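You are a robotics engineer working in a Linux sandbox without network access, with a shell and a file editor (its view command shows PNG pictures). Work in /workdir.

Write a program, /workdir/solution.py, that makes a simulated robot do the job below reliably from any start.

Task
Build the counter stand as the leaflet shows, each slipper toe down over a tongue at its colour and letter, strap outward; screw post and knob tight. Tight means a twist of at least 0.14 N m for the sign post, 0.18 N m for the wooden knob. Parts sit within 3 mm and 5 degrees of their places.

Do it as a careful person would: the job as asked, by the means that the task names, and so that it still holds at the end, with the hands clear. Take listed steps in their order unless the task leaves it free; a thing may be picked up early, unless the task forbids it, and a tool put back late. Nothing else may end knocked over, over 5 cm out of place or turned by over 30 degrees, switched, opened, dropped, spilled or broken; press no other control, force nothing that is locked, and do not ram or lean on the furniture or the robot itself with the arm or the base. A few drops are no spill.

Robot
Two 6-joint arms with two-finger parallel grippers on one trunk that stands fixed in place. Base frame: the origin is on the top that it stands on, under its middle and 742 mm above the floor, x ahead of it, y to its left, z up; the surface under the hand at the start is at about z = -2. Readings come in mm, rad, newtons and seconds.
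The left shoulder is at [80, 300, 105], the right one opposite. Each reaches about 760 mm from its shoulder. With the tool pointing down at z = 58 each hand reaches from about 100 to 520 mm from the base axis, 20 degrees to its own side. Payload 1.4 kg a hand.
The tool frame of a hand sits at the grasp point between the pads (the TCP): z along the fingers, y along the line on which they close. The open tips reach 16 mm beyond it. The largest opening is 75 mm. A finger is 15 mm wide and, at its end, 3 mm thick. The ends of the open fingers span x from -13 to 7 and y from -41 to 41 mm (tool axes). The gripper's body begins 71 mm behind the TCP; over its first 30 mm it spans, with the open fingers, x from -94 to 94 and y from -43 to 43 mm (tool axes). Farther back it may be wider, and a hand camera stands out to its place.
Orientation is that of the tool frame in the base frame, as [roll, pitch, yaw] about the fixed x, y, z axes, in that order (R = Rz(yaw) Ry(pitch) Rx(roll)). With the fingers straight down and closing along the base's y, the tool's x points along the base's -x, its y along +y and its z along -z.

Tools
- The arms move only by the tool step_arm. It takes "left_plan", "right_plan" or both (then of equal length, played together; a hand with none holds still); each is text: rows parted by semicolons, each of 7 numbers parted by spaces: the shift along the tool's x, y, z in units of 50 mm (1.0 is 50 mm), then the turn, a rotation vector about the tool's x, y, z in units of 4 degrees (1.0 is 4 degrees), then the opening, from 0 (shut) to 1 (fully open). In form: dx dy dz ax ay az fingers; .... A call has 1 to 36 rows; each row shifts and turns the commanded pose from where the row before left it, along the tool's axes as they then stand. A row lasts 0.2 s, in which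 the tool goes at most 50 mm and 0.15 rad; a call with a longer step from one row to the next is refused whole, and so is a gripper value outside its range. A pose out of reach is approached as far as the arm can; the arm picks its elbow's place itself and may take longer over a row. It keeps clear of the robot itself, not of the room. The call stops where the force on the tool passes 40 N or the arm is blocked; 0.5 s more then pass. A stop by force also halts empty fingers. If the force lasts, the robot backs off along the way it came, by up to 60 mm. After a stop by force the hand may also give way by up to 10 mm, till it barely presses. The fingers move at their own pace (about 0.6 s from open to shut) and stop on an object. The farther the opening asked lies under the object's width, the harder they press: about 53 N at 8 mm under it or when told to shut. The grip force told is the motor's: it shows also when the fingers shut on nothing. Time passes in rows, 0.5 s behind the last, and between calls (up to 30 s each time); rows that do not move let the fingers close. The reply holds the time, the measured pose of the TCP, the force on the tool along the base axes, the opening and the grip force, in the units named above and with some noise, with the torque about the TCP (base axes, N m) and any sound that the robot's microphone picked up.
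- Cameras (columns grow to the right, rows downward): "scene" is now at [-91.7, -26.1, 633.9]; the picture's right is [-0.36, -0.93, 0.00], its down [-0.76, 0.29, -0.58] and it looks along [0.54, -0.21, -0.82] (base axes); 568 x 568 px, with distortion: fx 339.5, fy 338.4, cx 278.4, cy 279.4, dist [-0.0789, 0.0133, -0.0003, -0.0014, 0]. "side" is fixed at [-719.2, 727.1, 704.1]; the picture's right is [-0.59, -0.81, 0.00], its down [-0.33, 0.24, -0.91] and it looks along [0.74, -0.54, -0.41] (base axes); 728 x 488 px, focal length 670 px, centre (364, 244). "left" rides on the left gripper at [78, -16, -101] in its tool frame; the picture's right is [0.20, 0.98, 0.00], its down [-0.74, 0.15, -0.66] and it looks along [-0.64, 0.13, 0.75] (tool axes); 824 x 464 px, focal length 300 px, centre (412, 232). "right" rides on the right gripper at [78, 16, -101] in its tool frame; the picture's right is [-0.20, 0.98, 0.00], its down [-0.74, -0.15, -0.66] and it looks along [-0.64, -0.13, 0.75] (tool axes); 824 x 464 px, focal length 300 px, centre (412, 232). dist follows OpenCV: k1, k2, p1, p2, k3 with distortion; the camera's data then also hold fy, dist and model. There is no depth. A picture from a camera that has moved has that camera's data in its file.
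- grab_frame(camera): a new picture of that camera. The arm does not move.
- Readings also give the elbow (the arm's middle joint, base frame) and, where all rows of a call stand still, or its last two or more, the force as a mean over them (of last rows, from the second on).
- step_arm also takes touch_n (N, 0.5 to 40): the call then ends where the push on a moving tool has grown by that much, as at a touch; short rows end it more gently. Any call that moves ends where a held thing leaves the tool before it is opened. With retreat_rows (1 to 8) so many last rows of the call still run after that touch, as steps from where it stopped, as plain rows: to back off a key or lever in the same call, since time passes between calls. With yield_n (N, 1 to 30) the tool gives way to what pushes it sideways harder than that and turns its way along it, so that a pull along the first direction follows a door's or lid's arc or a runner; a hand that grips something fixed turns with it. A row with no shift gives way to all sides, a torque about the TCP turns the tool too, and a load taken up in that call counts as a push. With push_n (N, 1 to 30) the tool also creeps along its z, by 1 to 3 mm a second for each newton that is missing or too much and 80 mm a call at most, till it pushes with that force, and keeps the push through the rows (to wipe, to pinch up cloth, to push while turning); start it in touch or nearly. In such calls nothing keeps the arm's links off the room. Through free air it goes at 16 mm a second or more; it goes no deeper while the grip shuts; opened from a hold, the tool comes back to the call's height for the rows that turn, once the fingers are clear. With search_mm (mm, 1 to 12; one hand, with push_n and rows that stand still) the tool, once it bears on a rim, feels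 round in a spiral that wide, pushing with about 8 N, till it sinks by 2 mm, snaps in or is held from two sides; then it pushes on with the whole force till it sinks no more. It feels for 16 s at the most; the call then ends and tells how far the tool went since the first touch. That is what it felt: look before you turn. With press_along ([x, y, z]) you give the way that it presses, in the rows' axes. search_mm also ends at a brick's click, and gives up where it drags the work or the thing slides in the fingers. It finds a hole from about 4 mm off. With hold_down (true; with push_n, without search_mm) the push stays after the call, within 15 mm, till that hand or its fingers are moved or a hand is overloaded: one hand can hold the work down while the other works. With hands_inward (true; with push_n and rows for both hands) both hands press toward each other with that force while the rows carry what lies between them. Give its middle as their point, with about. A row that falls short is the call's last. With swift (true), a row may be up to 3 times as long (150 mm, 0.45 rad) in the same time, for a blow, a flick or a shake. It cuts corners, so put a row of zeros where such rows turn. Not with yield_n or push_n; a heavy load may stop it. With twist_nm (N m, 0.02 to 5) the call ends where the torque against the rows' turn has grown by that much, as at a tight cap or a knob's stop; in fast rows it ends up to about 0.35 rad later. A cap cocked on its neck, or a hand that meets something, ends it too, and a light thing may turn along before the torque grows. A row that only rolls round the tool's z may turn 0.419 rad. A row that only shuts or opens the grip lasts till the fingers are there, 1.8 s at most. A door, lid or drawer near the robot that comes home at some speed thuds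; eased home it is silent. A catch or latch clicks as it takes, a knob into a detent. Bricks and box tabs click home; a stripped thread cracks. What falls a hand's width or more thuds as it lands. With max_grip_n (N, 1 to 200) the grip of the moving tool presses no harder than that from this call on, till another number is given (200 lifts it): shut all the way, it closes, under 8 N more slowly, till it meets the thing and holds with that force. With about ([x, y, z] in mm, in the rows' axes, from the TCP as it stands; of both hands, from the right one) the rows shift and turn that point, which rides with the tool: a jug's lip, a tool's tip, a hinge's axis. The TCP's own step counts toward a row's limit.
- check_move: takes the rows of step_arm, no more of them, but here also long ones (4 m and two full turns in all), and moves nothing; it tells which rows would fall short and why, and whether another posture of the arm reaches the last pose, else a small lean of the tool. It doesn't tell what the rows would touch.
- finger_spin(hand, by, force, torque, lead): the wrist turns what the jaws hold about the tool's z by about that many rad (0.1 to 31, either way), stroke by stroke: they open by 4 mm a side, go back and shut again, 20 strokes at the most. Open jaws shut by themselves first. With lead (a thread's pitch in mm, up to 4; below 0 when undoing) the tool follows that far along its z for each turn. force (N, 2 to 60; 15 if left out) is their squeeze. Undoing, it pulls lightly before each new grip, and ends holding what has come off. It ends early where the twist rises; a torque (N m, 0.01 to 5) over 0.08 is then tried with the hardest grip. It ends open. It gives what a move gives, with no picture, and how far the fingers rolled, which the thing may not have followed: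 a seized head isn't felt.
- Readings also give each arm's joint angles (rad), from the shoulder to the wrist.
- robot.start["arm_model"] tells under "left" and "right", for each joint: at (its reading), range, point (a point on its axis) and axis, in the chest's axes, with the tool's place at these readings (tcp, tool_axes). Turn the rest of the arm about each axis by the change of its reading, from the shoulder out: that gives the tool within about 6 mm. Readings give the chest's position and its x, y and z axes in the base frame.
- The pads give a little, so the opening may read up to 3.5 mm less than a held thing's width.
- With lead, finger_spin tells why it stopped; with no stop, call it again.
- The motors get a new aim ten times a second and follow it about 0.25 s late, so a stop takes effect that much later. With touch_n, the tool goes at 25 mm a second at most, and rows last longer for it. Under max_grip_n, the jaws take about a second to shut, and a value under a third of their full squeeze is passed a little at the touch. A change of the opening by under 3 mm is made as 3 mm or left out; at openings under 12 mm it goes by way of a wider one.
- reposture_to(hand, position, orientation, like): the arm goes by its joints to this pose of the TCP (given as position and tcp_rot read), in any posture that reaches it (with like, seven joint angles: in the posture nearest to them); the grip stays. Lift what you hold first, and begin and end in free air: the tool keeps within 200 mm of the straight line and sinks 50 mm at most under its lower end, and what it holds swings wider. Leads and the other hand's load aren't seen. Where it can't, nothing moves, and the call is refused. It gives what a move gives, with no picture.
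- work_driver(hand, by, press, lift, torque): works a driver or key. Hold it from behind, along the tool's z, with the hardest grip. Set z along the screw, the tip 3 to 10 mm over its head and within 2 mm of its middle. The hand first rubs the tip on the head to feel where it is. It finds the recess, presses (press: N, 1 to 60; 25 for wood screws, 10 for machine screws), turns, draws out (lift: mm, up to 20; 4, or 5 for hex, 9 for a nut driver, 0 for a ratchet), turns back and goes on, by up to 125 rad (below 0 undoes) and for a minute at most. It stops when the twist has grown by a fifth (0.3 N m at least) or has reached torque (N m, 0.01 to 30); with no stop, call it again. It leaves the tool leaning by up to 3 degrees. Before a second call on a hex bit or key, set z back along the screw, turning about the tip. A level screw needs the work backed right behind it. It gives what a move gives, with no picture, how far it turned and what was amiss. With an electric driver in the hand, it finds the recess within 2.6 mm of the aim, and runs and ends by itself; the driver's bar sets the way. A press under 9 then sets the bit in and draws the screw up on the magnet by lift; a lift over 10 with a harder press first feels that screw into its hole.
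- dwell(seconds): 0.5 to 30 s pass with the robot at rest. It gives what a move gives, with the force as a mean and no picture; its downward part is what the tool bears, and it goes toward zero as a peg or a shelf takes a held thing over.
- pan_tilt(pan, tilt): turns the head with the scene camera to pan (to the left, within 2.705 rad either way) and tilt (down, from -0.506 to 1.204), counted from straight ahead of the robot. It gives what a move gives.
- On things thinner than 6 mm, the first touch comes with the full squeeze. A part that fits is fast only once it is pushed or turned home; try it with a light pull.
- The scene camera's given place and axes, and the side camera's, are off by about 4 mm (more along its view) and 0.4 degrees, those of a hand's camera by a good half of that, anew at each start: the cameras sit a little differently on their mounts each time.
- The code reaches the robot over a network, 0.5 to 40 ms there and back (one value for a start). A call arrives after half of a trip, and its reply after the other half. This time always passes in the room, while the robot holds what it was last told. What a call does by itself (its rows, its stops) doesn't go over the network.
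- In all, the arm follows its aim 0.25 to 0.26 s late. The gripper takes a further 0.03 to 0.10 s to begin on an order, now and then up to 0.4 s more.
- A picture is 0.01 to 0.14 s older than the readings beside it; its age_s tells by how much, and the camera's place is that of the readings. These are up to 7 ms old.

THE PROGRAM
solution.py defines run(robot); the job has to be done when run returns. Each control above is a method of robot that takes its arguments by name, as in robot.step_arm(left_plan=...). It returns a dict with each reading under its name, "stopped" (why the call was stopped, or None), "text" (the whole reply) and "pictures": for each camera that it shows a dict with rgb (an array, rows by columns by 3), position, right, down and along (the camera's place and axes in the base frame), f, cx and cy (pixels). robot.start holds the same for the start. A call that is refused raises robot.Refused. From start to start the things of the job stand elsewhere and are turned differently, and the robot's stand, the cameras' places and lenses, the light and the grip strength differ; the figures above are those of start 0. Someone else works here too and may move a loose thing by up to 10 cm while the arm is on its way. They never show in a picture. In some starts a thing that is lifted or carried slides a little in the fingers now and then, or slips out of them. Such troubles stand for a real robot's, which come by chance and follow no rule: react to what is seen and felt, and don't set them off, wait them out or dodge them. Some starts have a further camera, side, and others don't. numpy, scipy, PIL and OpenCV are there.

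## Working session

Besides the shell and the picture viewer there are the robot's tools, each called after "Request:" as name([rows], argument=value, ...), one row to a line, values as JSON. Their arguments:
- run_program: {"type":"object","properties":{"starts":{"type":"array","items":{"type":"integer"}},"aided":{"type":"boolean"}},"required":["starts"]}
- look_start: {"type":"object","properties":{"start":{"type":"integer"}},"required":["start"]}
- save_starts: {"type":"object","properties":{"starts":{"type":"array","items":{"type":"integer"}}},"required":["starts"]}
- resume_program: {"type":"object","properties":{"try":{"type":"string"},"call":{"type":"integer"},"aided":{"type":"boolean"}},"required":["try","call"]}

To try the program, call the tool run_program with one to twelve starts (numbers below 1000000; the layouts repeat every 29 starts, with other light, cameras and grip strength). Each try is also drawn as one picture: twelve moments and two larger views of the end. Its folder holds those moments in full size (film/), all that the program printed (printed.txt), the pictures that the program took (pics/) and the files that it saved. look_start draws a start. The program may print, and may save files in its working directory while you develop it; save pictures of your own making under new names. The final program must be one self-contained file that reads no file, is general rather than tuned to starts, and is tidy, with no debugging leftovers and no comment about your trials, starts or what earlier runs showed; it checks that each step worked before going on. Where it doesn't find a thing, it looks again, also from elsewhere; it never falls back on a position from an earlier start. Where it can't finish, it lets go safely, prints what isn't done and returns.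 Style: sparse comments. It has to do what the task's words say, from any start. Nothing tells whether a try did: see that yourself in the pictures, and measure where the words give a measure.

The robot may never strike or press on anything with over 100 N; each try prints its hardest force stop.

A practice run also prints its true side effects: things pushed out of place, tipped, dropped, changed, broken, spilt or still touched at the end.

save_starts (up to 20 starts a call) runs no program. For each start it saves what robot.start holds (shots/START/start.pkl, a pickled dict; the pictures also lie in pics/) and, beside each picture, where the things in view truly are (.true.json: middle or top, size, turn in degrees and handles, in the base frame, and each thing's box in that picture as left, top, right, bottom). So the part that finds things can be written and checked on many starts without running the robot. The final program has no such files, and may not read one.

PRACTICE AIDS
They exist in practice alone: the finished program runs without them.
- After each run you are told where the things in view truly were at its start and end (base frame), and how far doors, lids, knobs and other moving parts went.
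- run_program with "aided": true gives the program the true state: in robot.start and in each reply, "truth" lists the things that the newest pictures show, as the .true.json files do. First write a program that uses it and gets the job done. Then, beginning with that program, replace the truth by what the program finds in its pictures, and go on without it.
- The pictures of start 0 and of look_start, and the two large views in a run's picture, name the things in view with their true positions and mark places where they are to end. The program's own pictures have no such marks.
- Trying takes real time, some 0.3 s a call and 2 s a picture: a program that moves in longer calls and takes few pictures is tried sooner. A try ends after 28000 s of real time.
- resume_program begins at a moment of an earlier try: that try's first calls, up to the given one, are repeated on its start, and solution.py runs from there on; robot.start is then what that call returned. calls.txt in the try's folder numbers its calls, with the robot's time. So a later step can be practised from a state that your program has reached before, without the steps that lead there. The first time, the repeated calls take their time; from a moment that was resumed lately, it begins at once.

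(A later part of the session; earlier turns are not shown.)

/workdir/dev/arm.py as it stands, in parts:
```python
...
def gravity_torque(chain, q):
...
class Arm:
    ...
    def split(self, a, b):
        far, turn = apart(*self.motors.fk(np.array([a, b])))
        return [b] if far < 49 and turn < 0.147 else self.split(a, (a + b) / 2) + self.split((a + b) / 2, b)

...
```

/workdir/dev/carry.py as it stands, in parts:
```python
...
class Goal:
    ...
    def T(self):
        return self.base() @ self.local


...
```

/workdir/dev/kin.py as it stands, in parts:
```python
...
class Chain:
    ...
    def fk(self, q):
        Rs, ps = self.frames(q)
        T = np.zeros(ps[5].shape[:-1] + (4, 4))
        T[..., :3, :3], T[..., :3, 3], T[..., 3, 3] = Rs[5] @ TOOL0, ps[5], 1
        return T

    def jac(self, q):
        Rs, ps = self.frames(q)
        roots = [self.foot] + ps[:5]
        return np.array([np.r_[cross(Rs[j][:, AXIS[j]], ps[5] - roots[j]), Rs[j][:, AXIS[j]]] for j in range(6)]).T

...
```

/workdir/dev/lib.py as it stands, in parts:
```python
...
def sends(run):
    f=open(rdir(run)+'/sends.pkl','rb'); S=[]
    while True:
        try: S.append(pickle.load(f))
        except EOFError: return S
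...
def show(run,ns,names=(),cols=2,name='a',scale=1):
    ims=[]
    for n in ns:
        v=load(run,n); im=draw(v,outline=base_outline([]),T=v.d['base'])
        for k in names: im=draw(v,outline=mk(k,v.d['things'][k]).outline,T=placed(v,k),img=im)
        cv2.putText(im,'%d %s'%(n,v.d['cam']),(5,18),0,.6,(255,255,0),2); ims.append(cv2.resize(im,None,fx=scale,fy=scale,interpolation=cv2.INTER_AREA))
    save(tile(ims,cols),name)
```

```bash
cd /workdir/dev; awk '$1>355 && $1<445' ../runs/022_start16/log.txt | grep -v seek | cut -c1-150; echo; awk '$1>210 && $1<266' ../runs/022_start16/log.txt | grep  "sight" | cut -c1-150
```

```text
 355.8   pic 201 left the tongue at purple R
 355.8   pic 202 right the tongue at purple R
 355.8   base left True 28 0.99 [0.35 -0.25 -0.14 0.08 -0.02 -0.04 -0.07] 1.41
 355.8   base right True 82 0.98 [0.56 -0.30 -0.53 -0.01 -0.06 -0.01 0.02] 1.22
 355.8   sight tongue 1 left True 77 0.90 15 [-0.1 -0.3 -0.4 -2.0 -0.2 -0.1 -0.4] 2.13
 355.8   sight tongue 1 right True 90 0.95 12 [-0.0 0.3 -0.1 1.4 0.1 0.1 -0.0] 1.06
 355.8 MOUNTED tongue 1 [-0.04 0.04 -0.52 -0.02 -0.09 0.00]
 355.8 CHECKPOINT 202 the tongue at teal L cpu 34
 357.5   pic 204 scene the tongue at teal L
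 357.5 TAKE tongue 4 right grasp 34 [0.0 0.0 103.0] [-0.77 0.00 -0.64] 4 cost 0.80 0.00
 372.0   pic 210 right the tongue at teal L
 372.0   base right False 0 0.00 [0.00 0.00 0.00 0.00 0.00 0.00 0.00] 1.06
 372.0   sight tongue 4 right True 78 0.90 14 [-0.1 -1.3 -0.4 -0.2 0.0 -0.8 -0.1] 1.10
 377.2 closed 3.00 4 60.00 [-1.2 0.2 -1.9] [-1.0 -1.0 -0.3 0.2 -0.1 -0.0]
 379.1 bring tongue 4 right 0.39
 388.1 watch 901 228 2.57
 394.9   pic 220 right the tongue at teal L
 394.9   pic 221 left the tongue at teal L
 394.9   base right True 38 0.97 [-0.06 0.20 -0.04 0.03 0.03 -0.01 -0.02] 0.12
 394.9   base left True 186 0.99 [0.43 -0.35 0.55 0.04 -0.03 -0.04 0.03] 1.06
 394.9   sight tongue 4 right True 61 0.89 28 [2.5 1.4 0.0 0.2 -1.2 -1.1 -0.1] 1.71
 394.9   sight tongue 4 left True 90 0.92 13 [-2.1 0.4 -0.2 0.1 0.7 1.1 -0.7] 4.67
 397.0   pic 223 right the tongue at teal L
 397.0   pic 224 left the tongue at teal L
 397.0   base right True 40 0.99 [0.37 0.25 -0.22 0.06 -0.02 0.03 0.02] 0.76
 397.0   base left True 178 0.99 [0.04 -0.26 -0.12 -0.01 0.02 -0.01 0.03] 1.20
 397.0   sight tongue 4 right True 63 0.91 13 [-0.30 -0.03 -0.01 -0.09 0.21 -0.15 -0.07] 0.46
 397.0   sight tongue 4 left True 94 0.91 7 [0.64 0.03 0.37 -0.01 -0.18 0.32 -0.72] 4.25
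 412.0 slot 0 [-6.5 -3.8 -1.3]
 413.7   pic 229 right the tongue at teal L
 413.7   pic 230 left the tongue at teal L
 413.7   base right True 40 0.99 [0.35 -0.13 -0.29 0.04 0.04 -0.03 -0.01] 0.74
 413.7   base left True 179 0.99 [0.02 -0.15 -0.00 -0.01 0.00 -0.01 0.03] 0.59
 413.7   sight tongue 4 right True 63 0.93 13 [-0.63 0.15 0.00 -0.01 0.40 -0.09 -0.05] 0.81
 413.7   sight tongue 4 left True 94 0.90 7 [1.1 -0.2 -0.7 -0.1 -0.5 0.5 -0.7] 5.68
 413.7    reply: right hand out of reach, approached as far as the arm can row 14 (row 14: the arm would meet the other arm; short by 9.0 mm and 0.0 r
 418.1 right out of reach
 428.4 slot 1 [-2.0 3.0 -0.8]
 430.1   pic 236 right the tongue at teal L
 430.1   pic 237 left the tongue at teal L
 430.1   base right True 38 0.99 [-1.5 0.0 -0.7 -0.0 -0.0 0.1 0.1] 6.78
 430.1   base left True 186 0.99 [0.02 -0.09 0.01 -0.01 0.00 -0.01 0.03] 0.31
 430.1   sight tongue 4 right True 39 0.96 13 [-0.52 0.02 -0.00 -0.00 0.26 -0.31 -0.13] 0.58
 430.1   sight tongue 4 left True 92 0.92 7 [-0.71 0.40 0.54 -0.05 -0.27 0.34 -0.73] 8.78
 444.9 slot 2 [-3.4 4.5 -0.2]

 210.9   sight tongue 3 left True 86 0.86 21 [-0.1 -0.1 -0.9 -1.3 0.4 0.4 -0.4] 2.25
 210.9   sight tongue 3 right True 88 0.96 9 [0.1 0.3 0.4 1.2 -0.4 -0.4 -0.1] 2.52
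 225.5   sight tongue 2 right False 10 0.74 13 [-1.2 -0.0 -0.1 -0.0 -0.0 0.1 -0.0] 13.40
 238.1   sight tongue 2 right False 10 0.89 14 [-0.10 -0.65 -0.38 0.04 -0.01 -0.05 -0.01] 8.17
 251.7   sight tongue 2 right False 10 0.85 13 [-1.2 0.9 0.4 -0.0 -0.0 0.0 0.0] 4.61
```

```bash
cd /workdir/dev; cat > lg.sh <<'EOF'
# sh lg.sh RUN [t0 t1]
for r in /workdir/runs/$1; do echo $r; awk -v a=${2:-0} -v b=${3:-99999} '$1+0>=a && $1+0<=b' $r/log.txt | grep -v " pic \| base \| sight \| settle \|restored\|reply: stopped\| watch \| seek \| lean \| foot \| mount \| leaflet \| bring " | cut -c1-150 | grep -v "^   *File\|^      "; done
EOF
sh lg.sh 022_start21 0 560 | grep -v closed
```

```text
/workdir/runs/022_start21
   0.0 CHECKPOINT 0 looking over the table cpu 0
 166.9 CHECKPOINT 96 the tongue at purple R cpu 18
 169.6 TAKE tongue 6 left grasp 65 [0.0 0.0 93.0] [0.00 -0.64 -0.77] 36 cost 0.91 0.00
 217.4 slot 0 [1.3 -5.8 -1.2]
 233.4 slot 1 [0.6 -0.1 -11.9]
 238.6 MOUNTED tongue 6 [0.2 -0.3 -0.3 -1.3 0.1 0.2]
 238.6 CHECKPOINT 128 the tongue at purple L cpu 22
 240.5 TAKE tongue 4 left grasp 15 [0.0 0.0 103.0] [0.64 0.00 -0.77] 4 cost 0.98 0.00
 281.7 slot 0 [-0.1 0.3 -12.0]
 287.1 MOUNTED tongue 4 [-0.09 0.05 -0.02 -0.09 0.02 0.09]
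 287.1 CHECKPOINT 155 the tongue at orange L cpu 25
 288.8 TAKE tongue 5 left grasp 65 [0.0 0.0 93.0] [0.00 -0.64 -0.77] 36 cost 0.87 0.00
 340.1 slot 0 [-0.2 -3.9 0.4]
 357.3 slot 1 [0.0 0.3 -11.5]
 362.5 MOUNTED tongue 5 [0.16 -0.11 -0.12 -0.08 -0.05 0.28]
 362.5 CHECKPOINT 190 the tongue at teal R cpu 28
 364.2 TAKE tongue 3 left grasp 63 [0.0 0.0 93.0] [0.00 -0.77 -0.64] 36 cost 0.88 0.00
 406.1 slot 0 [-0.1 -0.5 -10.6]
 411.3 MOUNTED tongue 3 [0.14 0.04 0.05 -0.14 0.06 0.40]
 411.3 CHECKPOINT 216 the tongue at orange R cpu 31
 412.8 TAKE tongue 1 left grasp 178 [0.0 0.0 64.0] [0.00 -0.17 -0.98] 36 cost 2.02 0.00
 464.8 slot 0 [-5.7 -2.4 0.2]
 481.4 slot 1 [5.5 2.7 0.2]
 497.9 slot 2 [-5.0 2.2 0.2]
 499.6    reply: left hand out of reach, approached as far as the arm can row 14 (row 14: the arm would meet the other arm; short by 4.0 mm and 0.0 ra
 504.0 left out of reach
 513.9 slot 3 [-1.4 -9.7 0.7]
 531.1 slot 4 [3.5 -7.7 0.1]
 547.0 slot 5 [-1.0 -7.8 0.9]
```

```bash
cd /workdir/dev; cat > q.py <<'EOF'
from lib import *
show('022_start16',[223,224,236,237],['tongue 4'])
S=sends('022_start16'); ch=Chain('right')
for s in S:
    if 222<=s['n']<=228:
        A=ch.fk(s['aim']);R=ch.fk(s['reading']); print(s['n'],len(s['aims']),s['reading'],'aim-read',(s['aim']-s['reading'])*1000,A[:3,3]-R[:3,3],s['F'])
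EOF
python3 q.py
```

```text
222 5 [ 0.75  0.04  1.93  0.48 -0.57  0.6 ] aim-read [ -3.24 -13.83   4.68  -1.22   5.88   4.56] [-0.61 -0.91  3.33] [1.6 1.8 2.2]
225 18 [ 0.77 -0.09  2.22  0.12 -0.61  0.58] aim-read [-9.03  2.62 19.11 -1.12  8.6   0.91] [-1.9  -4.85 -8.63] [0.3 1.2 3.5]
226 14 [ 0.75 -0.12  2.26  0.09 -0.58  0.57] aim-read [-7.51 -9.34  7.05 14.89  0.87 -3.73] [-1.73 -5.48 -1.78] [1.2 5.1 1.2]
227 31 [ 0.76  0.05  1.97  0.41 -0.59  0.6 ] aim-read [-13.05  17.03  27.31  -8.61  18.21  -2.21] [ -2.19  -5.45 -16.32] [-1.2  0.4  5.6]
228 5 [ 0.75  0.04  1.93  0.47 -0.58  0.6 ] aim-read [ -6.06 -16.37 -22.4   29.3    5.75   7.78] [ 0.18 -1.59 10.65] [-0.4  0.8 -2.9]
```

View /workdir/v/a.jpg

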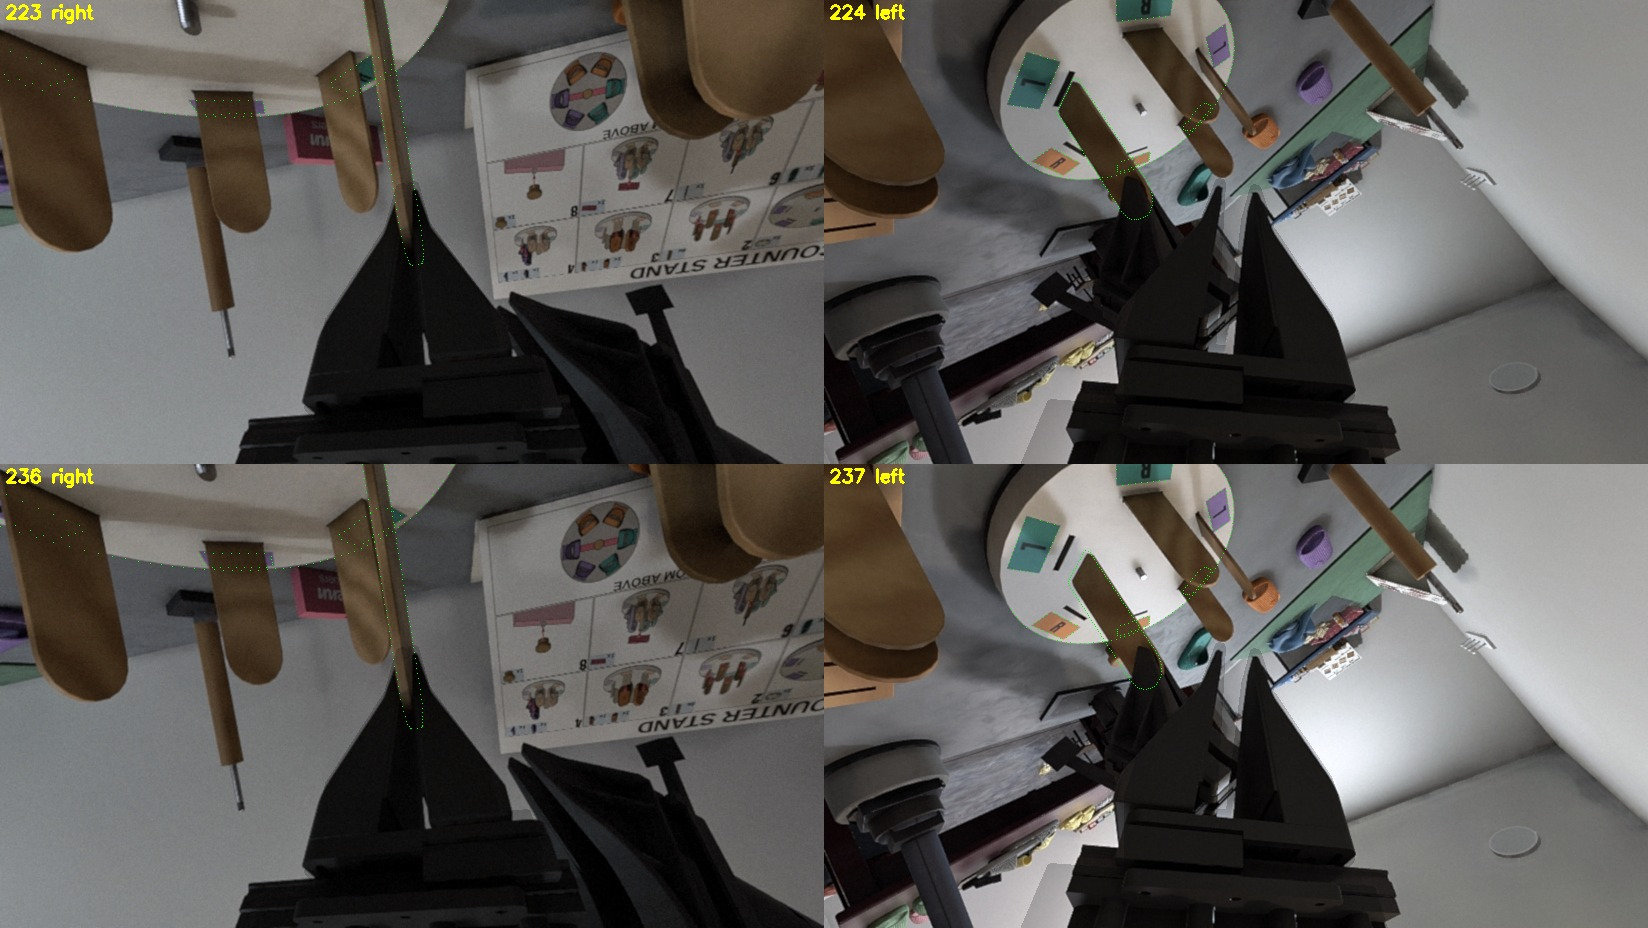

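```bash
cd /workdir/dev; cat > q.py <<'EOF'
from lib import *
for run in ('022_start16','022_start21','022_start3','022_start6'):
  S=sends(run)
  for arm in ('left','right'):
    ch=Chain(arm); s=[x for x in S if x['arm']==arm and not x['stop']]
    tau=np.array([ch.jac(x['reading']).T@np.r_[x['F']/1000,x['M']] for x in s]); d=np.array([x['aim']-x['reading'] for x in s]); L=np.array([gravity_torque(ch,x['reading']) for x in s])
    out=[]
    for j in range(6):
        A=np.column_stack([d[:,j],L[:,j],1+0*d[:,j]]); c=np.linalg.lstsq(A,-tau[:,j],rcond=None)[0]; out.append('%.1f(%.2f)'%(c[0],np.std(A@c+tau[:,j])/np.std(tau[:,j])))
    print(run,arm,*out,np.median(np.abs(d),0)*1000)
EOF
python3 q.py; sh lg.sh '022_start[36]' | grep "slot\|TAKE ton" | cut -c1-80
```

```text
022_start16 left 39.0(0.86) -16.5(0.96) 73.8(0.76) -5.8(0.98) 0.6(1.00) 3.4(0.97) [ 4.   10.28  5.12  7.47  8.69  6.5 ]
022_start16 right 10.6(0.97) 2.0(1.00) 7.3(0.96) -1.7(0.98) -1.2(0.98) 3.8(0.90) [11.78 48.75 27.31 32.07  9.51 10.37]
022_start21 left 3.2(0.97) -0.1(1.00) 29.4(0.87) -9.3(0.93) 0.9(0.98) 1.6(0.93) [37.48 30.2  13.4  15.64  9.07 38.86]
022_start21 right 48.2(0.81) 13.7(0.96) 56.9(0.73) -6.4(0.98) 0.6(1.00) 6.4(0.82) [ 4.72 10.43  6.64 11.65  8.41  8.44]
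022_start3 left 0.3(1.00) 21.5(0.91) 64.0(0.74) 0.3(1.00) 3.4(0.97) 0.2(1.00) [ 4.17 13.74  8.87 10.39  9.34  7.89]
022_start3 right 25.3(0.95) 8.8(0.97) 52.1(0.70) -8.9(0.96) -0.7(1.00) 4.6(0.95) [ 5.43  9.43 11.36 12.54  7.23  6.18]
022_start6 left 12.7(0.98) 11.6(0.98) 62.5(0.77) -2.5(0.99) 3.2(0.96) 3.9(0.93) [ 3.12 11.01  8.68 12.71 10.13  6.64]
022_start6 right 22.9(0.98) 20.7(0.89) 42.7(0.85) -9.6(0.98) 1.8(0.99) 3.2(0.97) [3.76 9.1  7.92 8.98 7.31 6.63]
 150.7 TAKE tongue 3 right grasp 34 [0.0 0.0 103.0] [-0.77 0.00 -0.64] 4 cost 0.
 197.1 slot 0 [0.1 0.1 -11.7]
 204.2 TAKE tongue 4 right grasp 78 [0.0 0.0 93.0] [0.00 0.34 -0.94] 36 cost 1.1
 255.6 slot 0 [-0.1 0.4 -11.2]
 263.6 TAKE tongue 2 right grasp 32 [0.0 0.0 103.0] [-0.64 0.00 -0.77] 4 cost 1.
 299.2 slot 0 [0.1 0.2 -11.7]
 306.1 TAKE tongue 1 right grasp 32 [0.0 0.0 103.0] [-0.64 0.00 -0.77] 4 cost 0.
 344.2 slot 0 [-5.5 -4.0 -1.1]
 360.1 slot 1 [0.5 -0.1 -13.4]
 366.9 TAKE tongue 5 right grasp 80 [0.0 0.0 93.0] [0.00 0.50 -0.87] 36 cost 1.0
 412.2 slot 0 [-2.2 5.7 -1.1]
 429.6 slot 1 [3.4 8.3 -0.8]
 446.4 slot 2 [-4.0 7.1 -0.5]
 462.0 slot 3 [0.8 2.9 -11.7]
 468.8 TAKE tongue 6 left grasp 84 [0.0 0.0 93.0] [0.00 0.77 -0.64] 36 cost 0.82
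 511.8 slot 0 [-0.1 1.6 -12.1]
 156.2 TAKE tongue 3 left grasp 80 [0.0 0.0 93.0] [0.00 0.50 -0.87] 36 cost 1.10
 167.8 TAKE tongue 3 left grasp 82 [0.0 0.0 93.0] [0.00 0.64 -0.77] 36 cost 1.79
 180.7 TAKE tongue 3 left grasp 69 [0.0 0.0 93.0] [0.00 -0.34 -0.94] 36 cost 1.7
 224.3 slot 0 [-0.0 0.2 -10.8]
 231.5 TAKE tongue 4 left grasp 67 [0.0 0.0 93.0] [0.00 -0.50 -0.87] 36 cost 0.9
 244.3 TAKE tongue 4 right grasp 11 [0.0 0.0 103.0] [0.87 0.00 -0.50] 4 cost 1.1
 291.7 slot 0 [1.9 -0.7 -2.9]
 307.5 slot 1 [1.2 -0.5 -8.8]
 314.6 TAKE tongue 6 right grasp 9 [0.0 0.0 103.0] [0.94 0.00 -0.34] 4 cost 1.30
 365.5 slot 0 [0.9 -0.5 -12.1]
 372.4 TAKE tongue 5 right grasp 11 [0.0 0.0 103.0] [0.87 0.00 -0.50] 4 cost 1.0
 416.7 slot 0 [0.6 0.6 -10.9]
 423.5 TAKE tongue 2 left grasp 65 [0.0 0.0 93.0] [0.00 -0.64 -0.77] 36 cost 0.9
 473.8 slot 0 [0.4 -7.6 -0.2]
 489.8 slot 1 [0.2 -0.1 -10.9]
 496.6 TAKE tongue 1 left grasp 65 [0.0 0.0 93.0] [0.00 -0.64 -0.77] 36 cost 1.2
 545.8 slot 0 [-0.5 -0.4 -11.5]
```

```bash
cd /workdir/dev; cat > q.py <<'EOF'
from lib import *
S=sends('022_start16'); ch=Chain('right')
for s in S:
    if 228<=s['n']<=250 or s['n']>250 and len(s['aims'])<9 and s['n']%3==0 and s['n']<330:
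        A=ch.fk(s['aim']);R=ch.fk(s['reading']); print(s['n'],len(s['aims']),'a0-r0',(s['a0']-s['r0']).round(3)*1000,'aim-read',(s['aim']-s['reading']).round(3)*1000,(A[:3,3]-R[:3,3]).round(),s['F'],s['stop'])
        if s['stop']: print(s['text'])
EOF
python3 q.py; sed -n 229,236p ../runs/022_start16/calls.txt | cut -c1-200
```

```text
228 5 a0-r0 [-13.  17.  27.  -9.  18.  -2.] aim-read [ -6. -16. -22.  29.   6.   8.] [ 0. -2. 11.] [-0.4  0.8 -2.9] None
232 18 a0-r0 [ -6. -16. -22.  29.   6.   8.] aim-read [-1.  1. -0. -2.  1. -1.] [ 1. -0.  0.] [ 0.3 -0.8 -0.2] out of reach
time_s: 418.1
left_position: [483.1, -20.6, 214.8]
left_tcp_rot: [2.297, 0.413, 0.32]
left_contact_force: [-4.1, 1.1, -1.8]
left_torque: [0.01, 0.02, 0.09]
left_finger_gap: 14.1
left_finger_force: 0.0
left_joint angles: [0.478, 0.546, 0.0, 0.995, 1.08, 0.777, -1.934]
left_elbow: [199.9, 227.9, 331.1]
right_position: [405.9, -75.3, 129.2]
right_tcp_rot: [-3.023, 0.742, -3.107]
right_contact_force: [0.3, -0.8, -0.2]
right_torque: [-0.02, 0.01, 0.01]
right_finger_gap: 3.0
right_finger_force: 59.9
right_joint angles: [0.737, 0.192, 0.0, 1.7, 0.716, 2.122, 0.593]
right_elbow: [112.0, -253.1, 364.0]
chest position: [0.1, 0.1, 104.9]
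chest axes: [[1.0, 0.0, 0.0], [0.0, 1.0, 0.0], [0.0, 0.0, 1.0]]
head pan, tilt: [-0.141, 0.85]
233 15 a0-r0 [-1.  1. -0. -2.  1. -1.] aim-read [ 13.  48. -36.  20.  -1.  18.] [ 1.  9. -9.] [-3.  -5.  -2.5] None
234 29 a0-r0 [ 13.  48. -36.  20.  -1.  18.] aim-read [ 16.  24.  -5.  -4. -10.  17.] [-1.  6. -6.] [3.1 2.8 0.9] None
235 5 a0-r0 [ 16.  24.  -5.  -4. -10.  17.] aim-read [ 16.  46. -43.  28. -10.  18.] [ 2.  9. -4.] [-1.1 -1.9 -2.1] None
238 18 a0-r0 [ 16.  46. -43.  28. -10.  18.] aim-read [ 13.  49. -13.  -2. -12.  16.] [  1.   6. -12.] [ 0.8 -1.1  2. ] None
239 16 a0-r0 [ 13.  49. -13.  -2. -12.  16.] aim-read [ 16.  53. -43.  20. -14.  20.] [ 2. 10. -5.] [-1.1 -2.5 -1.9] None
240 28 a0-r0 [ 16.  53. -43.  20. -14.  20.] aim-read [  8.  58. -17.  10.   4.  10.] [  0.   6. -17.] [-0.8  0.6  2.4] None
241 5 a0-r0 [  8.  58. -17.  10.   4.  10.] aim-read [ 17.  44. -48.  35. -10.  21.] [ 1.  9. -2.] [ 0.1 -2.1 -2.4] None
244 19 a0-r0 [ 17.  44. -48.  35. -10.  21.] aim-read [ 13.  49. -11.  -2.  -1.   8.] [  1.   7. -14.] [-0.9  0.7  2. ] None
245 12 a0-r0 [ 13.  49. -11.  -2.  -1.   8.] aim-read [ 10.  41. -15.   5.  -1.   8.] [  1.   5. -11.] [-1.   1.3  1.6] None
246 30 a0-r0 [ 10.  41. -15.   5.  -1.   8.] aim-read [16. 25. -3. -7. -9. 15.] [-1.  6. -7.] [3.7 1.8 3.2] None
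247 5 a0-r0 [16. 25. -3. -7. -9. 15.] aim-read [ 16.  41. -45.  33.  -9.  17.] [ 1.  8. -2.] [ 0.3 -2.2 -2.2] None
250 18 a0-r0 [ 16.  41. -45.  33.  -9.  17.] aim-read [  8.  51. -16.   2.  -3.  13.] [  1.   6. -12.] [-0.9  0.1  1.5] None
285 3 a0-r0 [  6.  27. -17.   3.   2.   4.] aim-read [ 10.  49.   3. -19.  -3.  10.] [  2.   7. -17.] [0.6 0.8 1.1] None
288 7 a0-r0 [ 10.  49.   3. -19.  -3.  10.] aim-read [ 10.  54.  -1. -17.   6.  10.] [  1.   8. -18.] [-0.2 -0.5  1.7] None
294 5 a0-r0 [  3.  58.  -1. -14.   9.   5.] aim-read [ 11.  43. -20.   6.   5.   9.] [  1.   8. -10.] [-1.1 -3.5 -2.7] None
300 4 a0-r0 [ 15.  30.  16. -35. -16.   9.] aim-read [ 11.  42.  -9.  -5. -13.   5.] [  2.   5. -11.] [-1.4 -2.1 -2.8] None
306 5 a0-r0 [  2.  52.  12. -29.  11.  -4.] aim-read [ 8. 37. -9. -4.  5.  2.] [  1.   6. -10.] [-1.1 -0.9 -2.1] None
312 4 a0-r0 [  9.  23.  23. -38.  -8.   4.] aim-read [  2.  35.   5. -18.   3.  -3.] [  2.   3. -13.] [-2.  -0.6 -2.5] None
318 5 a0-r0 [ -1.  50.  15. -33.   9.  -3.] aim-read [  0.  34.  -6. -11.   8.  -4.] [  3.   4. -10.] [-1.2 -1.4 -2.1] None
324 3 a0-r0 [ 12.  37.  41. -65. -13.  11.] aim-read [ 12.  49.  15. -34.  -8.   9.] [  1.   6. -20.] [-1.5 -1.7 -2.4] None
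229 413.7 s grab_frame
230 413.8 s grab_frame
231 417.4 s step_arm
232 418.1 s reposture_to
233 421.9 s step_arm
234 428.4 s step_arm
235 430.1 s step_arm
236 430.1 s grab_frame
```

```bash
cd /workdir/dev; sh lg.sh '022_start3' 515 | cut -c1-130; sh lg.sh 022_start6 548 | cut -c1-130
```

```text
/workdir/runs/022_start3
 516.9 MOUNTED tongue 6 [0.2 -0.4 0.4 -2.2 0.2 0.4]
 518.4 TRUE wooden tongue 0 [82.0 -1.6 39.0] yaw 0.00 tilt 0
 518.4 TRUE wooden tongue 3 [82.0 0.4 39.0] yaw 0.00 tilt 0
 518.4 TRUE wooden tongue 4 [80.3 0.4 39.0] yaw 0.00 tilt 1
 518.4 TRUE wooden tongue 5 [82.4 0.1 39.0] yaw -1.00 tilt 0
 518.4 TRUE wooden tongue 2 [79.6 -0.7 39.0] yaw 0.00 tilt 2
 518.4 TRUE wooden tongue 1 [79.4 -0.1 39.0] yaw 0.00 tilt 2
 518.4 CHECKPOINT 273 the slipper at orange R cpu 34
 519.6 TAKE orange slipper 1 right grasp 139 [0.4 -16.0 18.9] [0.00 -0.50 -0.87] 57.00 cost 5.30 0.00
 536.2 closed 49.10 57.00 4.20 [4.4 -2.2 -2.3] [0.7 1.3 0.2 -0.2 0.0 -0.1]
 538.0 PASS orange slipper 1 to left 37 [0.4 -58.0 10.0] [0.00 0.00 1.00] 54.00 4.49 6.87
 565.7 closed 38.40 54.00 8.10 [0.1 0.6 -2.1] [-0.1 1.1 0.4 -0.2 0.0 -0.3]
 569.5 PASS orange slipper 1 to left 39 [0.4 -58.0 10.0] [0.00 -0.17 0.98] 54.00 4.53 6.42
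 590.2 closed 39.40 54.00 8.10 [1.2 0.8 -2.0] [0.3 1.4 1.1 -0.0 -0.1 -0.4]
 619.0 threading [0.58 0.16 0.33] [-0.2 2.1 2.9]
 619.0 threaded [5.0 -0.2 0.8]
 623.5 lowered [1.1 -0.5 -0.0] [0.4 0.4 1.2]
 626.5 MOUNTED orange slipper 1 [5.2 2.5 0.5 0.0 -2.0 0.9]
 628.0 TRUE small orange right-foot slipper 4 [86.4 -9.9 80.0] yaw 2.00 tilt 91
 628.0 CHECKPOINT 331 the slipper at orange L cpu 40
 629.3 TAKE orange slipper 2 left grasp 104 [0.4 -16.0 19.1] [0.00 0.34 -0.94] 57.00 cost 5.23 0.00
 645.3 closed 49.80 57.00 5.10 [-1.3 -0.3 -1.3] [-0.77 -0.45 -0.23 0.08 -0.10 -0.06]
 647.0 PASS orange slipper 2 to right 27 [0.4 -58.0 10.0] [0.00 0.77 0.64] 54.00 4.43 5.82
 665.5 right stopped in row 2 (left hand): the held thing left the tool; the commanded pose is now the measured one
 665.5 closed 38.80 54.00 3.50 [-0.2 -0.7 -1.6] [-1.8 -1.6 -0.9 0.2 -0.4 0.3]
 669.1 PASS orange slipper 2 to right 27 [0.4 -58.0 10.0] [0.00 0.77 0.64] 54.00 4.49 5.70
 693.2 closed 41.70 54.00 6.30 [1.0 0.4 -2.1] [-2.1 -0.3 0.0 -0.1 -0.7 0.4]
 718.5 threading [0.1 1.4 -2.6] [5.8 0.7 3.6]
 718.5 threaded [-8.9 3.6 -50.7]
 732.4 threading [0.2 2.3 -1.9] [3.7 -0.1 1.5]
 732.4 threaded [0.4 2.5 -1.6]
 736.0 lowered [-0.2 -14.6 -2.2] [1.0 -0.1 1.5]
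 756.0 TROUBLE the orange slipper 2 did not stay in its place
 781.9 TAKE orange slipper 2 left grasp 254 [-15.0 -59.5 9.2] [0.94 0.34 0.00] 18.40 cost 8.92 0.00
 802.7 closed 15.30 18.40 3.70 [-2.3 -0.8 -4.1] [-2.5 -1.2 -2.6 -0.1 -0.6 0.2]
 804.4 PASS orange slipper 2 to right 194 [0.4 22.0 18.3] [0.00 -0.34 -0.94] 64.00 7.94 9.10
 819.9 closed 58.80 64.00 5.00 [0.9 -0.5 -2.8] [0.16 -0.69 0.67 0.07 -0.02 -0.09]
 823.7 PASS orange slipper 2 to left 249 [-16.0 -54.0 9.2] [1.00 0.00 0.00] 18.40 4.00 5.39
 840.0 closed 16.20 18.40 7.20 [0.37 0.12 0.06] [0.46 0.17 0.55 0.48 0.92 0.17]
 869.4 threading [-0.6 2.2 1.5] [-0.5 -0.5 1.6]
 869.4 threaded [-0.5 1.9 2.7]
 873.8 lowered [0.5 0.6 2.0] [-0.1 -0.9 1.8]
 877.1 MOUNTED orange slipper 2 [-12.8 -0.3 2.5 -1.3 -1.3 -10.3]
 878.4 TRUE small orange right-foot slipper 4 [88.0 -12.5 79.0] yaw 5.00 tilt 91
 878.4 TRUE small orange left-foot slipper 5 [88.8 13.7 78.0] yaw -1.00 tilt 91
 878.4 CHECKPOINT 467 the slipper at purple R cpu 56
 879.7 TAKE purple slipper 2 left grasp 140 [0.4 -16.0 18.7] [0.00 -0.50 -0.87] 57.00 cost 5.07 0.00
 900.4 closed 50.50 57.00 4.70 [0.2 1.2 -2.2] [-0.44 0.57 -0.89 -0.02 0.11 -0.59]
 902.1 PASS purple slipper 2 to right 255 [-13.9 -62.0 9.2] [0.87 0.50 0.00] 18.40 3.99 6.27
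 926.4 closed 16.70 18.40 8.10 [-0.3 0.1 -2.2] [1.5 -0.3 -0.6 0.2 0.4 0.5]
 953.1 threading [-0.72 0.90 0.41] [2.5 3.0 1.9]
 953.1 threaded [0.48 0.64 0.21]
 957.5 lowered [-1.1 -0.7 0.8] [0.9 1.7 1.4]
 960.5 MOUNTED purple slipper 2 [4.4 1.4 1.8 -0.3 -0.1 3.6]
 962.1 TRUE small purple right-foot slipper 0 [88.1 -5.5 80.0] yaw 0.00 tilt 90
 962.1 CHECKPOINT 513 the slipper at purple L cpu 61
 963.3 TAKE purple slipper 1 right grasp 314 [9.2 31.5 34.3] [-0.77 0.00 -0.64] 54.00 cost 27.91 0.00
 978.4 closed 44.20 54.00 2.50 [0.04 -0.72 -0.46] [-8.2 -4.4 -0.0 0.6 -1.6 -0.6]
 981.0 right stopped in row 5 (right hand): the held thing left the tool; the commanded pose is now the measured one
 981.0 TROUBLE the purple slipper 1 slipped out of the fingers
1011.8 TROUBLE neither hand can take the purple slipper 1
1019.0 TROUBLE neither hand can take the purple slipper 1
1026.0 TROUBLE neither hand can take the purple slipper 1
1032.5 TROUBLE neither hand can take the purple slipper 1
1039.0 TROUBLE neither hand can take the purple slipper 1
1040.5 TRUE small purple right-foot slipper 0 [88.1 -5.5 80.0] yaw 0.00 tilt 90
1050.2 END
1051.2 TRUE small orange right-foot slipper 4 [88.0 -12.5 79.0] yaw 5.00 tilt 91
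1051.2 TRUE small orange left-foot slipper 5 [90.5 12.7 78.0] yaw -2.00 tilt 91
1051.2 TRUE small purple right-foot slipper 0 [88.1 -5.5 80.0] yaw 0.00 tilt 90
1051.2 TRUE wooden tongue 0 [83.0 -1.6 39.0] yaw 0.00 tilt 1
1051.2 TRUE wooden tongue 3 [82.0 0.4 39.0] yaw 0.00 tilt 0
1051.2 TRUE wooden tongue 4 [80.9 -2.7 40.0] yaw 0.00 tilt 4
1051.2 TRUE wooden tongue 5 [82.9 3.2 40.0] yaw 0.00 tilt 4
1051.2 TRUE wooden tongue 2 [79.6 -0.7 39.0] yaw 0.00 tilt 2
1051.2 TRUE wooden tongue 1 [79.4 -0.1 39.0] yaw 0.00 tilt 2
/workdir/runs/022_start6
 551.0 MOUNTED tongue 1 [0.23 -0.10 -0.15 -0.03 0.11 0.31]
 552.4 TRUE wooden tongue 3 [82.0 -1.0 39.0] yaw 0.00 tilt 0
 552.4 TRUE wooden tongue 0 [82.0 0.0 39.0] yaw 0.00 tilt 0
 552.4 TRUE wooden tongue 1 [82.9 0.5 39.0] yaw 0.00 tilt 0
 552.4 TRUE wooden tongue 2 [82.0 0.0 39.0] yaw 0.00 tilt 0
 552.4 TRUE wooden tongue 4 [82.5 -0.9 39.0] yaw -1.00 tilt 0
 552.4 TRUE wooden tongue 5 [82.0 0.0 39.0] yaw -1.00 tilt 0
 552.4 CHECKPOINT 297 the slipper at orange R cpu 41
 553.7 TAKE orange slipper 1 left grasp 189 [0.4 22.0 18.3] [0.00 -0.64 -0.77] 64.00 cost 5.93 0.00
 574.9 closed 53.20 64.00 4.90 [-0.5 0.9 -2.1] [-1.7 2.0 -0.1 -0.5 -0.3 0.0]
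 576.6 PASS orange slipper 1 to right 255 [-13.9 -62.0 9.2] [0.87 0.50 0.00] 18.40 3.93 5.51
 592.9 closed 17.30 18.40 7.20 [0.7 0.9 -2.6] [-0.8 -1.1 1.6 0.0 -0.1 0.8]
 619.0 threading [-0.7 2.8 -0.2] [2.4 4.0 1.1]
 619.0 threaded [-1.0 2.4 0.1]
 623.3 lowered [-0.05 -0.87 -0.08] [0.2 -0.3 2.3]
 626.5 MOUNTED orange slipper 1 [10.4 1.5 3.3 -0.3 0.3 6.8]
 628.0 TRUE small orange right-foot slipper 4 [89.4 -10.8 79.0] yaw -1.00 tilt 91
 628.0 CHECKPOINT 342 the slipper at orange L cpu 45
 629.2 TAKE orange slipper 2 left grasp 191 [0.4 22.0 18.9] [0.00 -0.50 -0.87] 64.00 cost 6.87 0.00
 642.1 closed 54.00 64.00 4.60 [-1.3 -0.6 -3.0] [0.3 -1.1 1.3 0.1 0.1 -0.1]
 643.8 PASS orange slipper 2 to right 8 [0.4 -58.0 18.7] [0.00 0.64 -0.77] 54.00 4.80 6.47
 671.0 closed 39.70 54.00 7.30 [0.30 0.64 -0.92] [-1.7 -0.6 1.6 -0.0 -0.1 0.7]
 701.5 threading [0.4 -2.3 -0.3] [0.7 2.8 2.1]
 701.5 threaded [0.5 -2.5 -0.2]
 706.1 lowered [0.14 0.08 -0.07] [0.8 3.2 1.3]
 709.2 MOUNTED orange slipper 2 [-7.2 1.1 8.7 -7.2 0.6 -5.1]
 710.6 TRUE small orange right-foot slipper 4 [89.0 -12.1 79.0] yaw 0.00 tilt 91
 710.6 TRUE small orange left-foot slipper 5 [94.9 6.4 78.0] yaw 1.00 tilt 97
 710.6 CHECKPOINT 387 the slipper at purple R cpu 48
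 712.0 TAKE purple slipper 2 left grasp 141 [0.4 -16.0 19.1] [0.00 -0.34 -0.94] 57.00 cost 6.57 0.00
 723.6 closed 48.30 57.00 5.50 [-0.1 0.4 -2.2] [-0.46 0.67 -0.01 -0.13 -0.20 0.11]
 725.3 PASS purple slipper 2 to right 278 [12.3 -64.3 9.2] [-0.77 0.64 0.00] 18.40 5.44 9.43
 755.9 closed 16.20 18.40 7.70 [1.2 -1.0 -0.8] [0.6 1.0 0.4 -0.2 0.1 0.7]
 759.1 PASS purple slipper 2 to left 166 [0.4 22.0 10.0] [0.00 -0.34 0.94] 64.00 7.98 9.73
 781.7 closed 61.80 64.00 4.70 [1.4 1.1 -1.6] [0.8 -1.5 -0.6 0.2 0.2 0.1]
 785.8 PASS purple slipper 2 to right 6 [0.4 -58.0 18.7] [0.00 0.50 -0.87] 54.00 3.95 6.28
 809.5 right stopped in row 2 (left hand): the held thing left the tool; the commanded pose is now the measured one
 809.5 closed 42.90 54.00 3.00 [-0.3 -1.3 -0.2] [-1.9 -1.5 1.4 -0.1 0.2 -0.1]
 830.3 threading [0.03 -0.59 0.93] [3.1 2.1 2.1]
 830.3 threaded [0.23 -0.82 0.90]
 834.7 lowered [0.8 -2.3 -0.1] [-0.8 -0.9 1.3]
 837.7 MOUNTED purple slipper 2 [3.9 0.0 9.4 -7.1 0.2 4.2]
 839.3 TRUE small purple right-foot slipper 0 [95.0 -5.0 78.0] yaw -1.00 tilt 97
 839.3 CHECKPOINT 459 the slipper at purple L cpu 55
 840.6 TAKE purple slipper 1 right grasp 104 [0.4 -16.0 19.1] [0.00 0.34 -0.94] 57.00 cost 9.06 0.00
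 855.3 closed 50.50 57.00 4.80 [-1.7 0.3 -4.1] [0.01 0.96 -0.17 -0.16 0.13 0.28]
 857.0 PASS purple slipper 1 to left 27 [0.4 -58.0 10.0] [0.00 0.77 0.64] 54.00 7.96 10.04
 875.5 closed 40.80 54.00 6.20 [-2.8 4.2 -4.0] [-1.7 2.2 -1.7 -0.5 -0.0 0.1]
 895.0 threading [-0.9 -4.4 -0.5] [4.5 -1.5 2.3]
 895.0 threaded [-1.1 -5.0 -0.1]
 898.2 lowered [-0.6 -34.7 -0.1] [4.4 -1.9 3.4]
 901.5 MOUNTED purple slipper 1 [-10.5 1.5 1.2 -0.6 -1.4 -8.3]
 903.0 TRUE small purple right-foot slipper 0 [95.0 -9.0 77.0] yaw -1.00 tilt 97
 903.0 TRUE small purple left-foot slipper 1 [88.0 11.6 79.0] yaw -1.00 tilt 90
 903.0 CHECKPOINT 500 the slipper at teal R cpu 59
 904.3 TAKE teal slipper 2 right grasp 100 [0.4 -16.0 18.5] [0.00 0.00 -1.00] 57.00 cost 4.93 0.00
 918.5 closed 50.00 57.00 5.50 [0.8 0.2 -3.4] [0.03 -0.50 -0.11 0.24 -0.02 -0.17]
 920.2 PASS teal slipper 2 to left 257 [-12.3 -64.3 9.2] [0.77 0.64 0.00] 18.40 4.25 6.72
 939.9 closed 18.10 18.40 9.00 [2.2 5.3 -3.7] [1.5 1.9 1.1 -0.1 0.3 0.2]
 943.7 PASS teal slipper 2 to right 130 [0.4 -16.0 10.0] [0.00 -0.17 0.98] 57.00 7.60 9.30
 968.9 closed 59.70 57.00 6.30 [1.5 0.7 -2.1] [-1.2 0.1 1.3 0.1 0.0 0.2]
 970.6 left stopped in row 2 (right hand): the held thing left the tool; the commanded pose is now the measured one
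 972.8 TROUBLE the teal slipper 2 slipped out of the fingers
 984.7 TROUBLE neither hand can take the teal slipper 2
 992.3 TROUBLE neither hand can take the teal slipper 2
1000.0 TROUBLE neither hand can take the teal slipper 2
1007.7 TROUBLE neither hand can take the teal slipper 2
1015.0 TROUBLE neither hand can take the teal slipper 2
1027.5 END
1028.5 TRUE small orange right-foot slipper 4 [88.6 -13.5 79.0] yaw 0.00 tilt 90
1028.5 TRUE small orange left-foot slipper 5 [94.5 7.8 78.0] yaw 0.00 tilt 97
1028.5 TRUE small purple right-foot slipper 0 [95.0 -9.0 77.0] yaw -1.00 tilt 97
1028.5 TRUE small purple left-foot slipper 1 [88.0 11.6 79.0] yaw -1.00 tilt 90
1028.5 TRUE wooden tongue 3 [82.0 -1.0 39.0] yaw 0.00 tilt 0
1028.5 TRUE wooden tongue 0 [85.0 -1.0 39.0] yaw 0.00 tilt 3
1028.5 TRUE wooden tongue 1 [83.2 1.9 39.0] yaw 0.00 tilt 3
1028.5 TRUE wooden tongue 2 [82.0 0.0 39.0] yaw 0.00 tilt 0
1028.5 TRUE wooden tongue 4 [84.0 -3.5 40.0] yaw 0.00 tilt 4
1028.5 TRUE wooden tongue 5 [84.2 -0.1 39.0] yaw 0.00 tilt 3
```

```bash
cd /workdir/dev; awk '$1>920 && $1<985' ../runs/022_start6/log.txt | grep -v "seek\| base " | cut -c1-150; cat > q.py <<'EOF'
from lib import *
S=sends('022_start6')
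for s in S:
    if 515<=s['n']<=550: print(s['n'],s['arm'],len(s['aims']),s['gap'],s['o'],s['stop'],[l for l in s['text'].split('\n') if 'finger' in l or 'sound' in l])
EOF
python3 q.py | cut -c1-220
```

```text
 920.2 bring teal slipper 2 right inf
 920.2 PASS teal slipper 2 to left 257 [-12.3 -64.3 9.2] [0.77 0.64 0.00] 18.40 4.25 6.72
 931.7   pic 514 right the slipper at teal R
 931.7   pic 515 left the slipper at teal R
 931.7   sight teal slipper 2 right True 101 0.87 19 [0.7 1.1 -1.9 1.6 -0.5 0.8 -0.1] 2.66
 931.7   sight teal slipper 2 left True 94 0.89 7 [-0.3 -1.5 3.3 -1.6 -0.5 -0.1 -0.2] 21.29
 939.9 closed 18.10 18.40 9.00 [2.2 5.3 -3.7] [1.5 1.9 1.1 -0.1 0.3 0.2]
 943.7   pic 521 left the slipper at teal R
 943.7   pic 522 right the slipper at teal R
 943.7   sight teal slipper 2 left True 82 0.90 28 [2.3 -3.6 2.2 1.0 -0.7 -3.2 0.1] 5.50
 943.7   sight teal slipper 2 right True 145 0.84 11 [4.6 3.5 0.9 0.7 -0.9 -4.9 -0.3] 41.08
 943.7 bring teal slipper 2 left inf
 943.7 PASS teal slipper 2 to right 130 [0.4 -16.0 10.0] [0.00 -0.17 0.98] 57.00 7.60 9.30
 961.6   pic 529 left the slipper at teal R
 961.6   pic 530 right the slipper at teal R
 961.6   sight teal slipper 2 left True 84 0.88 31 [-3.5 -3.0 -0.3 -0.5 0.8 2.6 0.2] 4.04
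 961.6   sight teal slipper 2 right True 144 0.94 11 [4.8 3.7 0.9 0.5 1.1 -2.9 -0.4] 30.47
 968.9 closed 59.70 57.00 6.30 [1.5 0.7 -2.1] [-1.2 0.1 1.3 0.1 0.0 0.2]
 968.9    reply: stopped in row 2 (right hand) the held thing left the tool; the commanded pose is now the measured one
 970.6 left stopped in row 2 (right hand): the held thing left the tool; the commanded pose is now the measured one
 972.8   pic 536 right the slipper at teal R
 972.8   pic 537 left the slipper at teal R
 972.8   sight teal slipper 2 right False 76 0.01 20 [-0.08 -0.01 -0.10 -0.02 0.00 0.02 0.00] 30.47
 972.8   sight teal slipper 2 left False 99 0.00 18 [0.00 0.00 0.00 0.00 0.00 0.00 0.00] 30.47
 972.8   sight teal slipper 2 right False 74 0.03 50 [-0.19 0.06 -0.35 -0.05 0.04 0.22 -0.00] 30.47
 972.8   sight teal slipper 2 left False 99 0.00 47 [0.00 0.00 0.00 0.00 0.00 0.00 0.00] 30.47
 972.8 TROUBLE the teal slipper 2 slipped out of the fingers
 977.4   pic 541 scene the slipper at teal R
 980.6   pic 544 right the slipper at teal R
 980.6   sight teal slipper 2 right True 102 0.96 31 [0.01 0.01 0.03 0.05 0.13 -0.08 0.01] 0.00
 984.7   pic 547 right the slipper at teal R
 984.7   sight teal slipper 2 right True 178 0.91 8 [0.13 -0.33 -0.11 0.55 0.34 -0.14 0.09] 1.55
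 984.7 TROUBLE neither hand can take the teal slipper 2
516 left 8 37.3 {} None ['left_finger_gap: 37.3', 'left_finger_force: 0.1', 'right_finger_gap: 50.0', 'right_finger_force: 5.0']
517 left 6 37.3 {} None ['left_finger_gap: 37.3', 'left_finger_force: 0.2', 'right_finger_gap: 50.0', 'right_finger_force: 4.9']
518 left 0 18.1 {'max_grip_n': 5.5} None ['left_finger_gap: 18.1', 'left_finger_force: 9.0', 'right_finger_gap: 51.0', 'right_finger_force: 9.6']
519 right 0 72.9 {} None ['left_finger_gap: 13.5', 'left_finger_force: 6.1', 'right_finger_gap: 72.9', 'right_finger_force: 0.4']
520 right 7 72.9 {} None ['left_finger_gap: 13.8', 'left_finger_force: 7.6', 'right_finger_gap: 72.9', 'right_finger_force: 0.0']
524 right 20 72.9 {} None ['left_finger_gap: 13.8', 'left_finger_force: 7.5', 'right_finger_gap: 72.9', 'right_finger_force: 0.0']
526 left 34 13.8 {} None ['left_finger_gap: 13.8', 'left_finger_force: 7.3', 'right_finger_gap: 72.9', 'right_finger_force: 0.1']
528 right 20 72.9 {} None ['left_finger_gap: 13.8', 'left_finger_force: 7.7', 'right_finger_gap: 72.9', 'right_finger_force: 0.1']
531 right 8 72.9 {} None ['left_finger_gap: 13.8', 'left_finger_force: 7.5', 'right_finger_gap: 72.9', 'right_finger_force: 0.1']
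532 right 4 72.9 {} None ['left_finger_gap: 13.8', 'left_finger_force: 7.6', 'right_finger_gap: 72.9', 'right_finger_force: 0.1']
533 right 0 59.7 {'max_grip_n': 5.5} None ['left_finger_gap: 14.0', 'left_finger_force: 8.7', 'right_finger_gap: 59.7', 'right_finger_force: 6.3']
534 left 0 34.0 {} stopped in row 2 (right hand): the held thing left the tool; the commanded pose is now the measured one ['left_finger_gap: 34.0', 'left_finger_force: 0.1', 'right_finger_gap: 41.0', 'right_finger_force
535 left 7 34.0 {} None ['left_finger_gap: 34.0', 'left_finger_force: 0.0', 'right_finger_gap: 6.2', 'right_finger_force: 0.0']
538 right 0 15.9 {} None ['left_finger_gap: 34.0', 'left_finger_force: 0.0', 'right_finger_gap: 15.9', 'right_finger_force: 0.0']
539 right 7 15.9 {} None ['left_finger_gap: 34.0', 'left_finger_force: 0.0', 'right_finger_gap: 15.9', 'right_finger_force: 0.1']
543 right 8 15.9 {} None ['left_finger_gap: 34.0', 'left_finger_force: 0.1', 'right_finger_gap: 15.9', 'right_finger_force: 0.1']
546 right 10 15.9 {} None ['left_finger_gap: 34.0', 'left_finger_force: 0.0', 'right_finger_gap: 15.9', 'right_finger_force: 0.0']
```

```bash
cd /workdir/dev; cat > q.py <<'EOF'
from lib import *
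show('022_start6',[514,515,529,530,544,547],['teal slipper 2'],scale=.9)
EOF
python3 q.py
```

```text
(no output)
```

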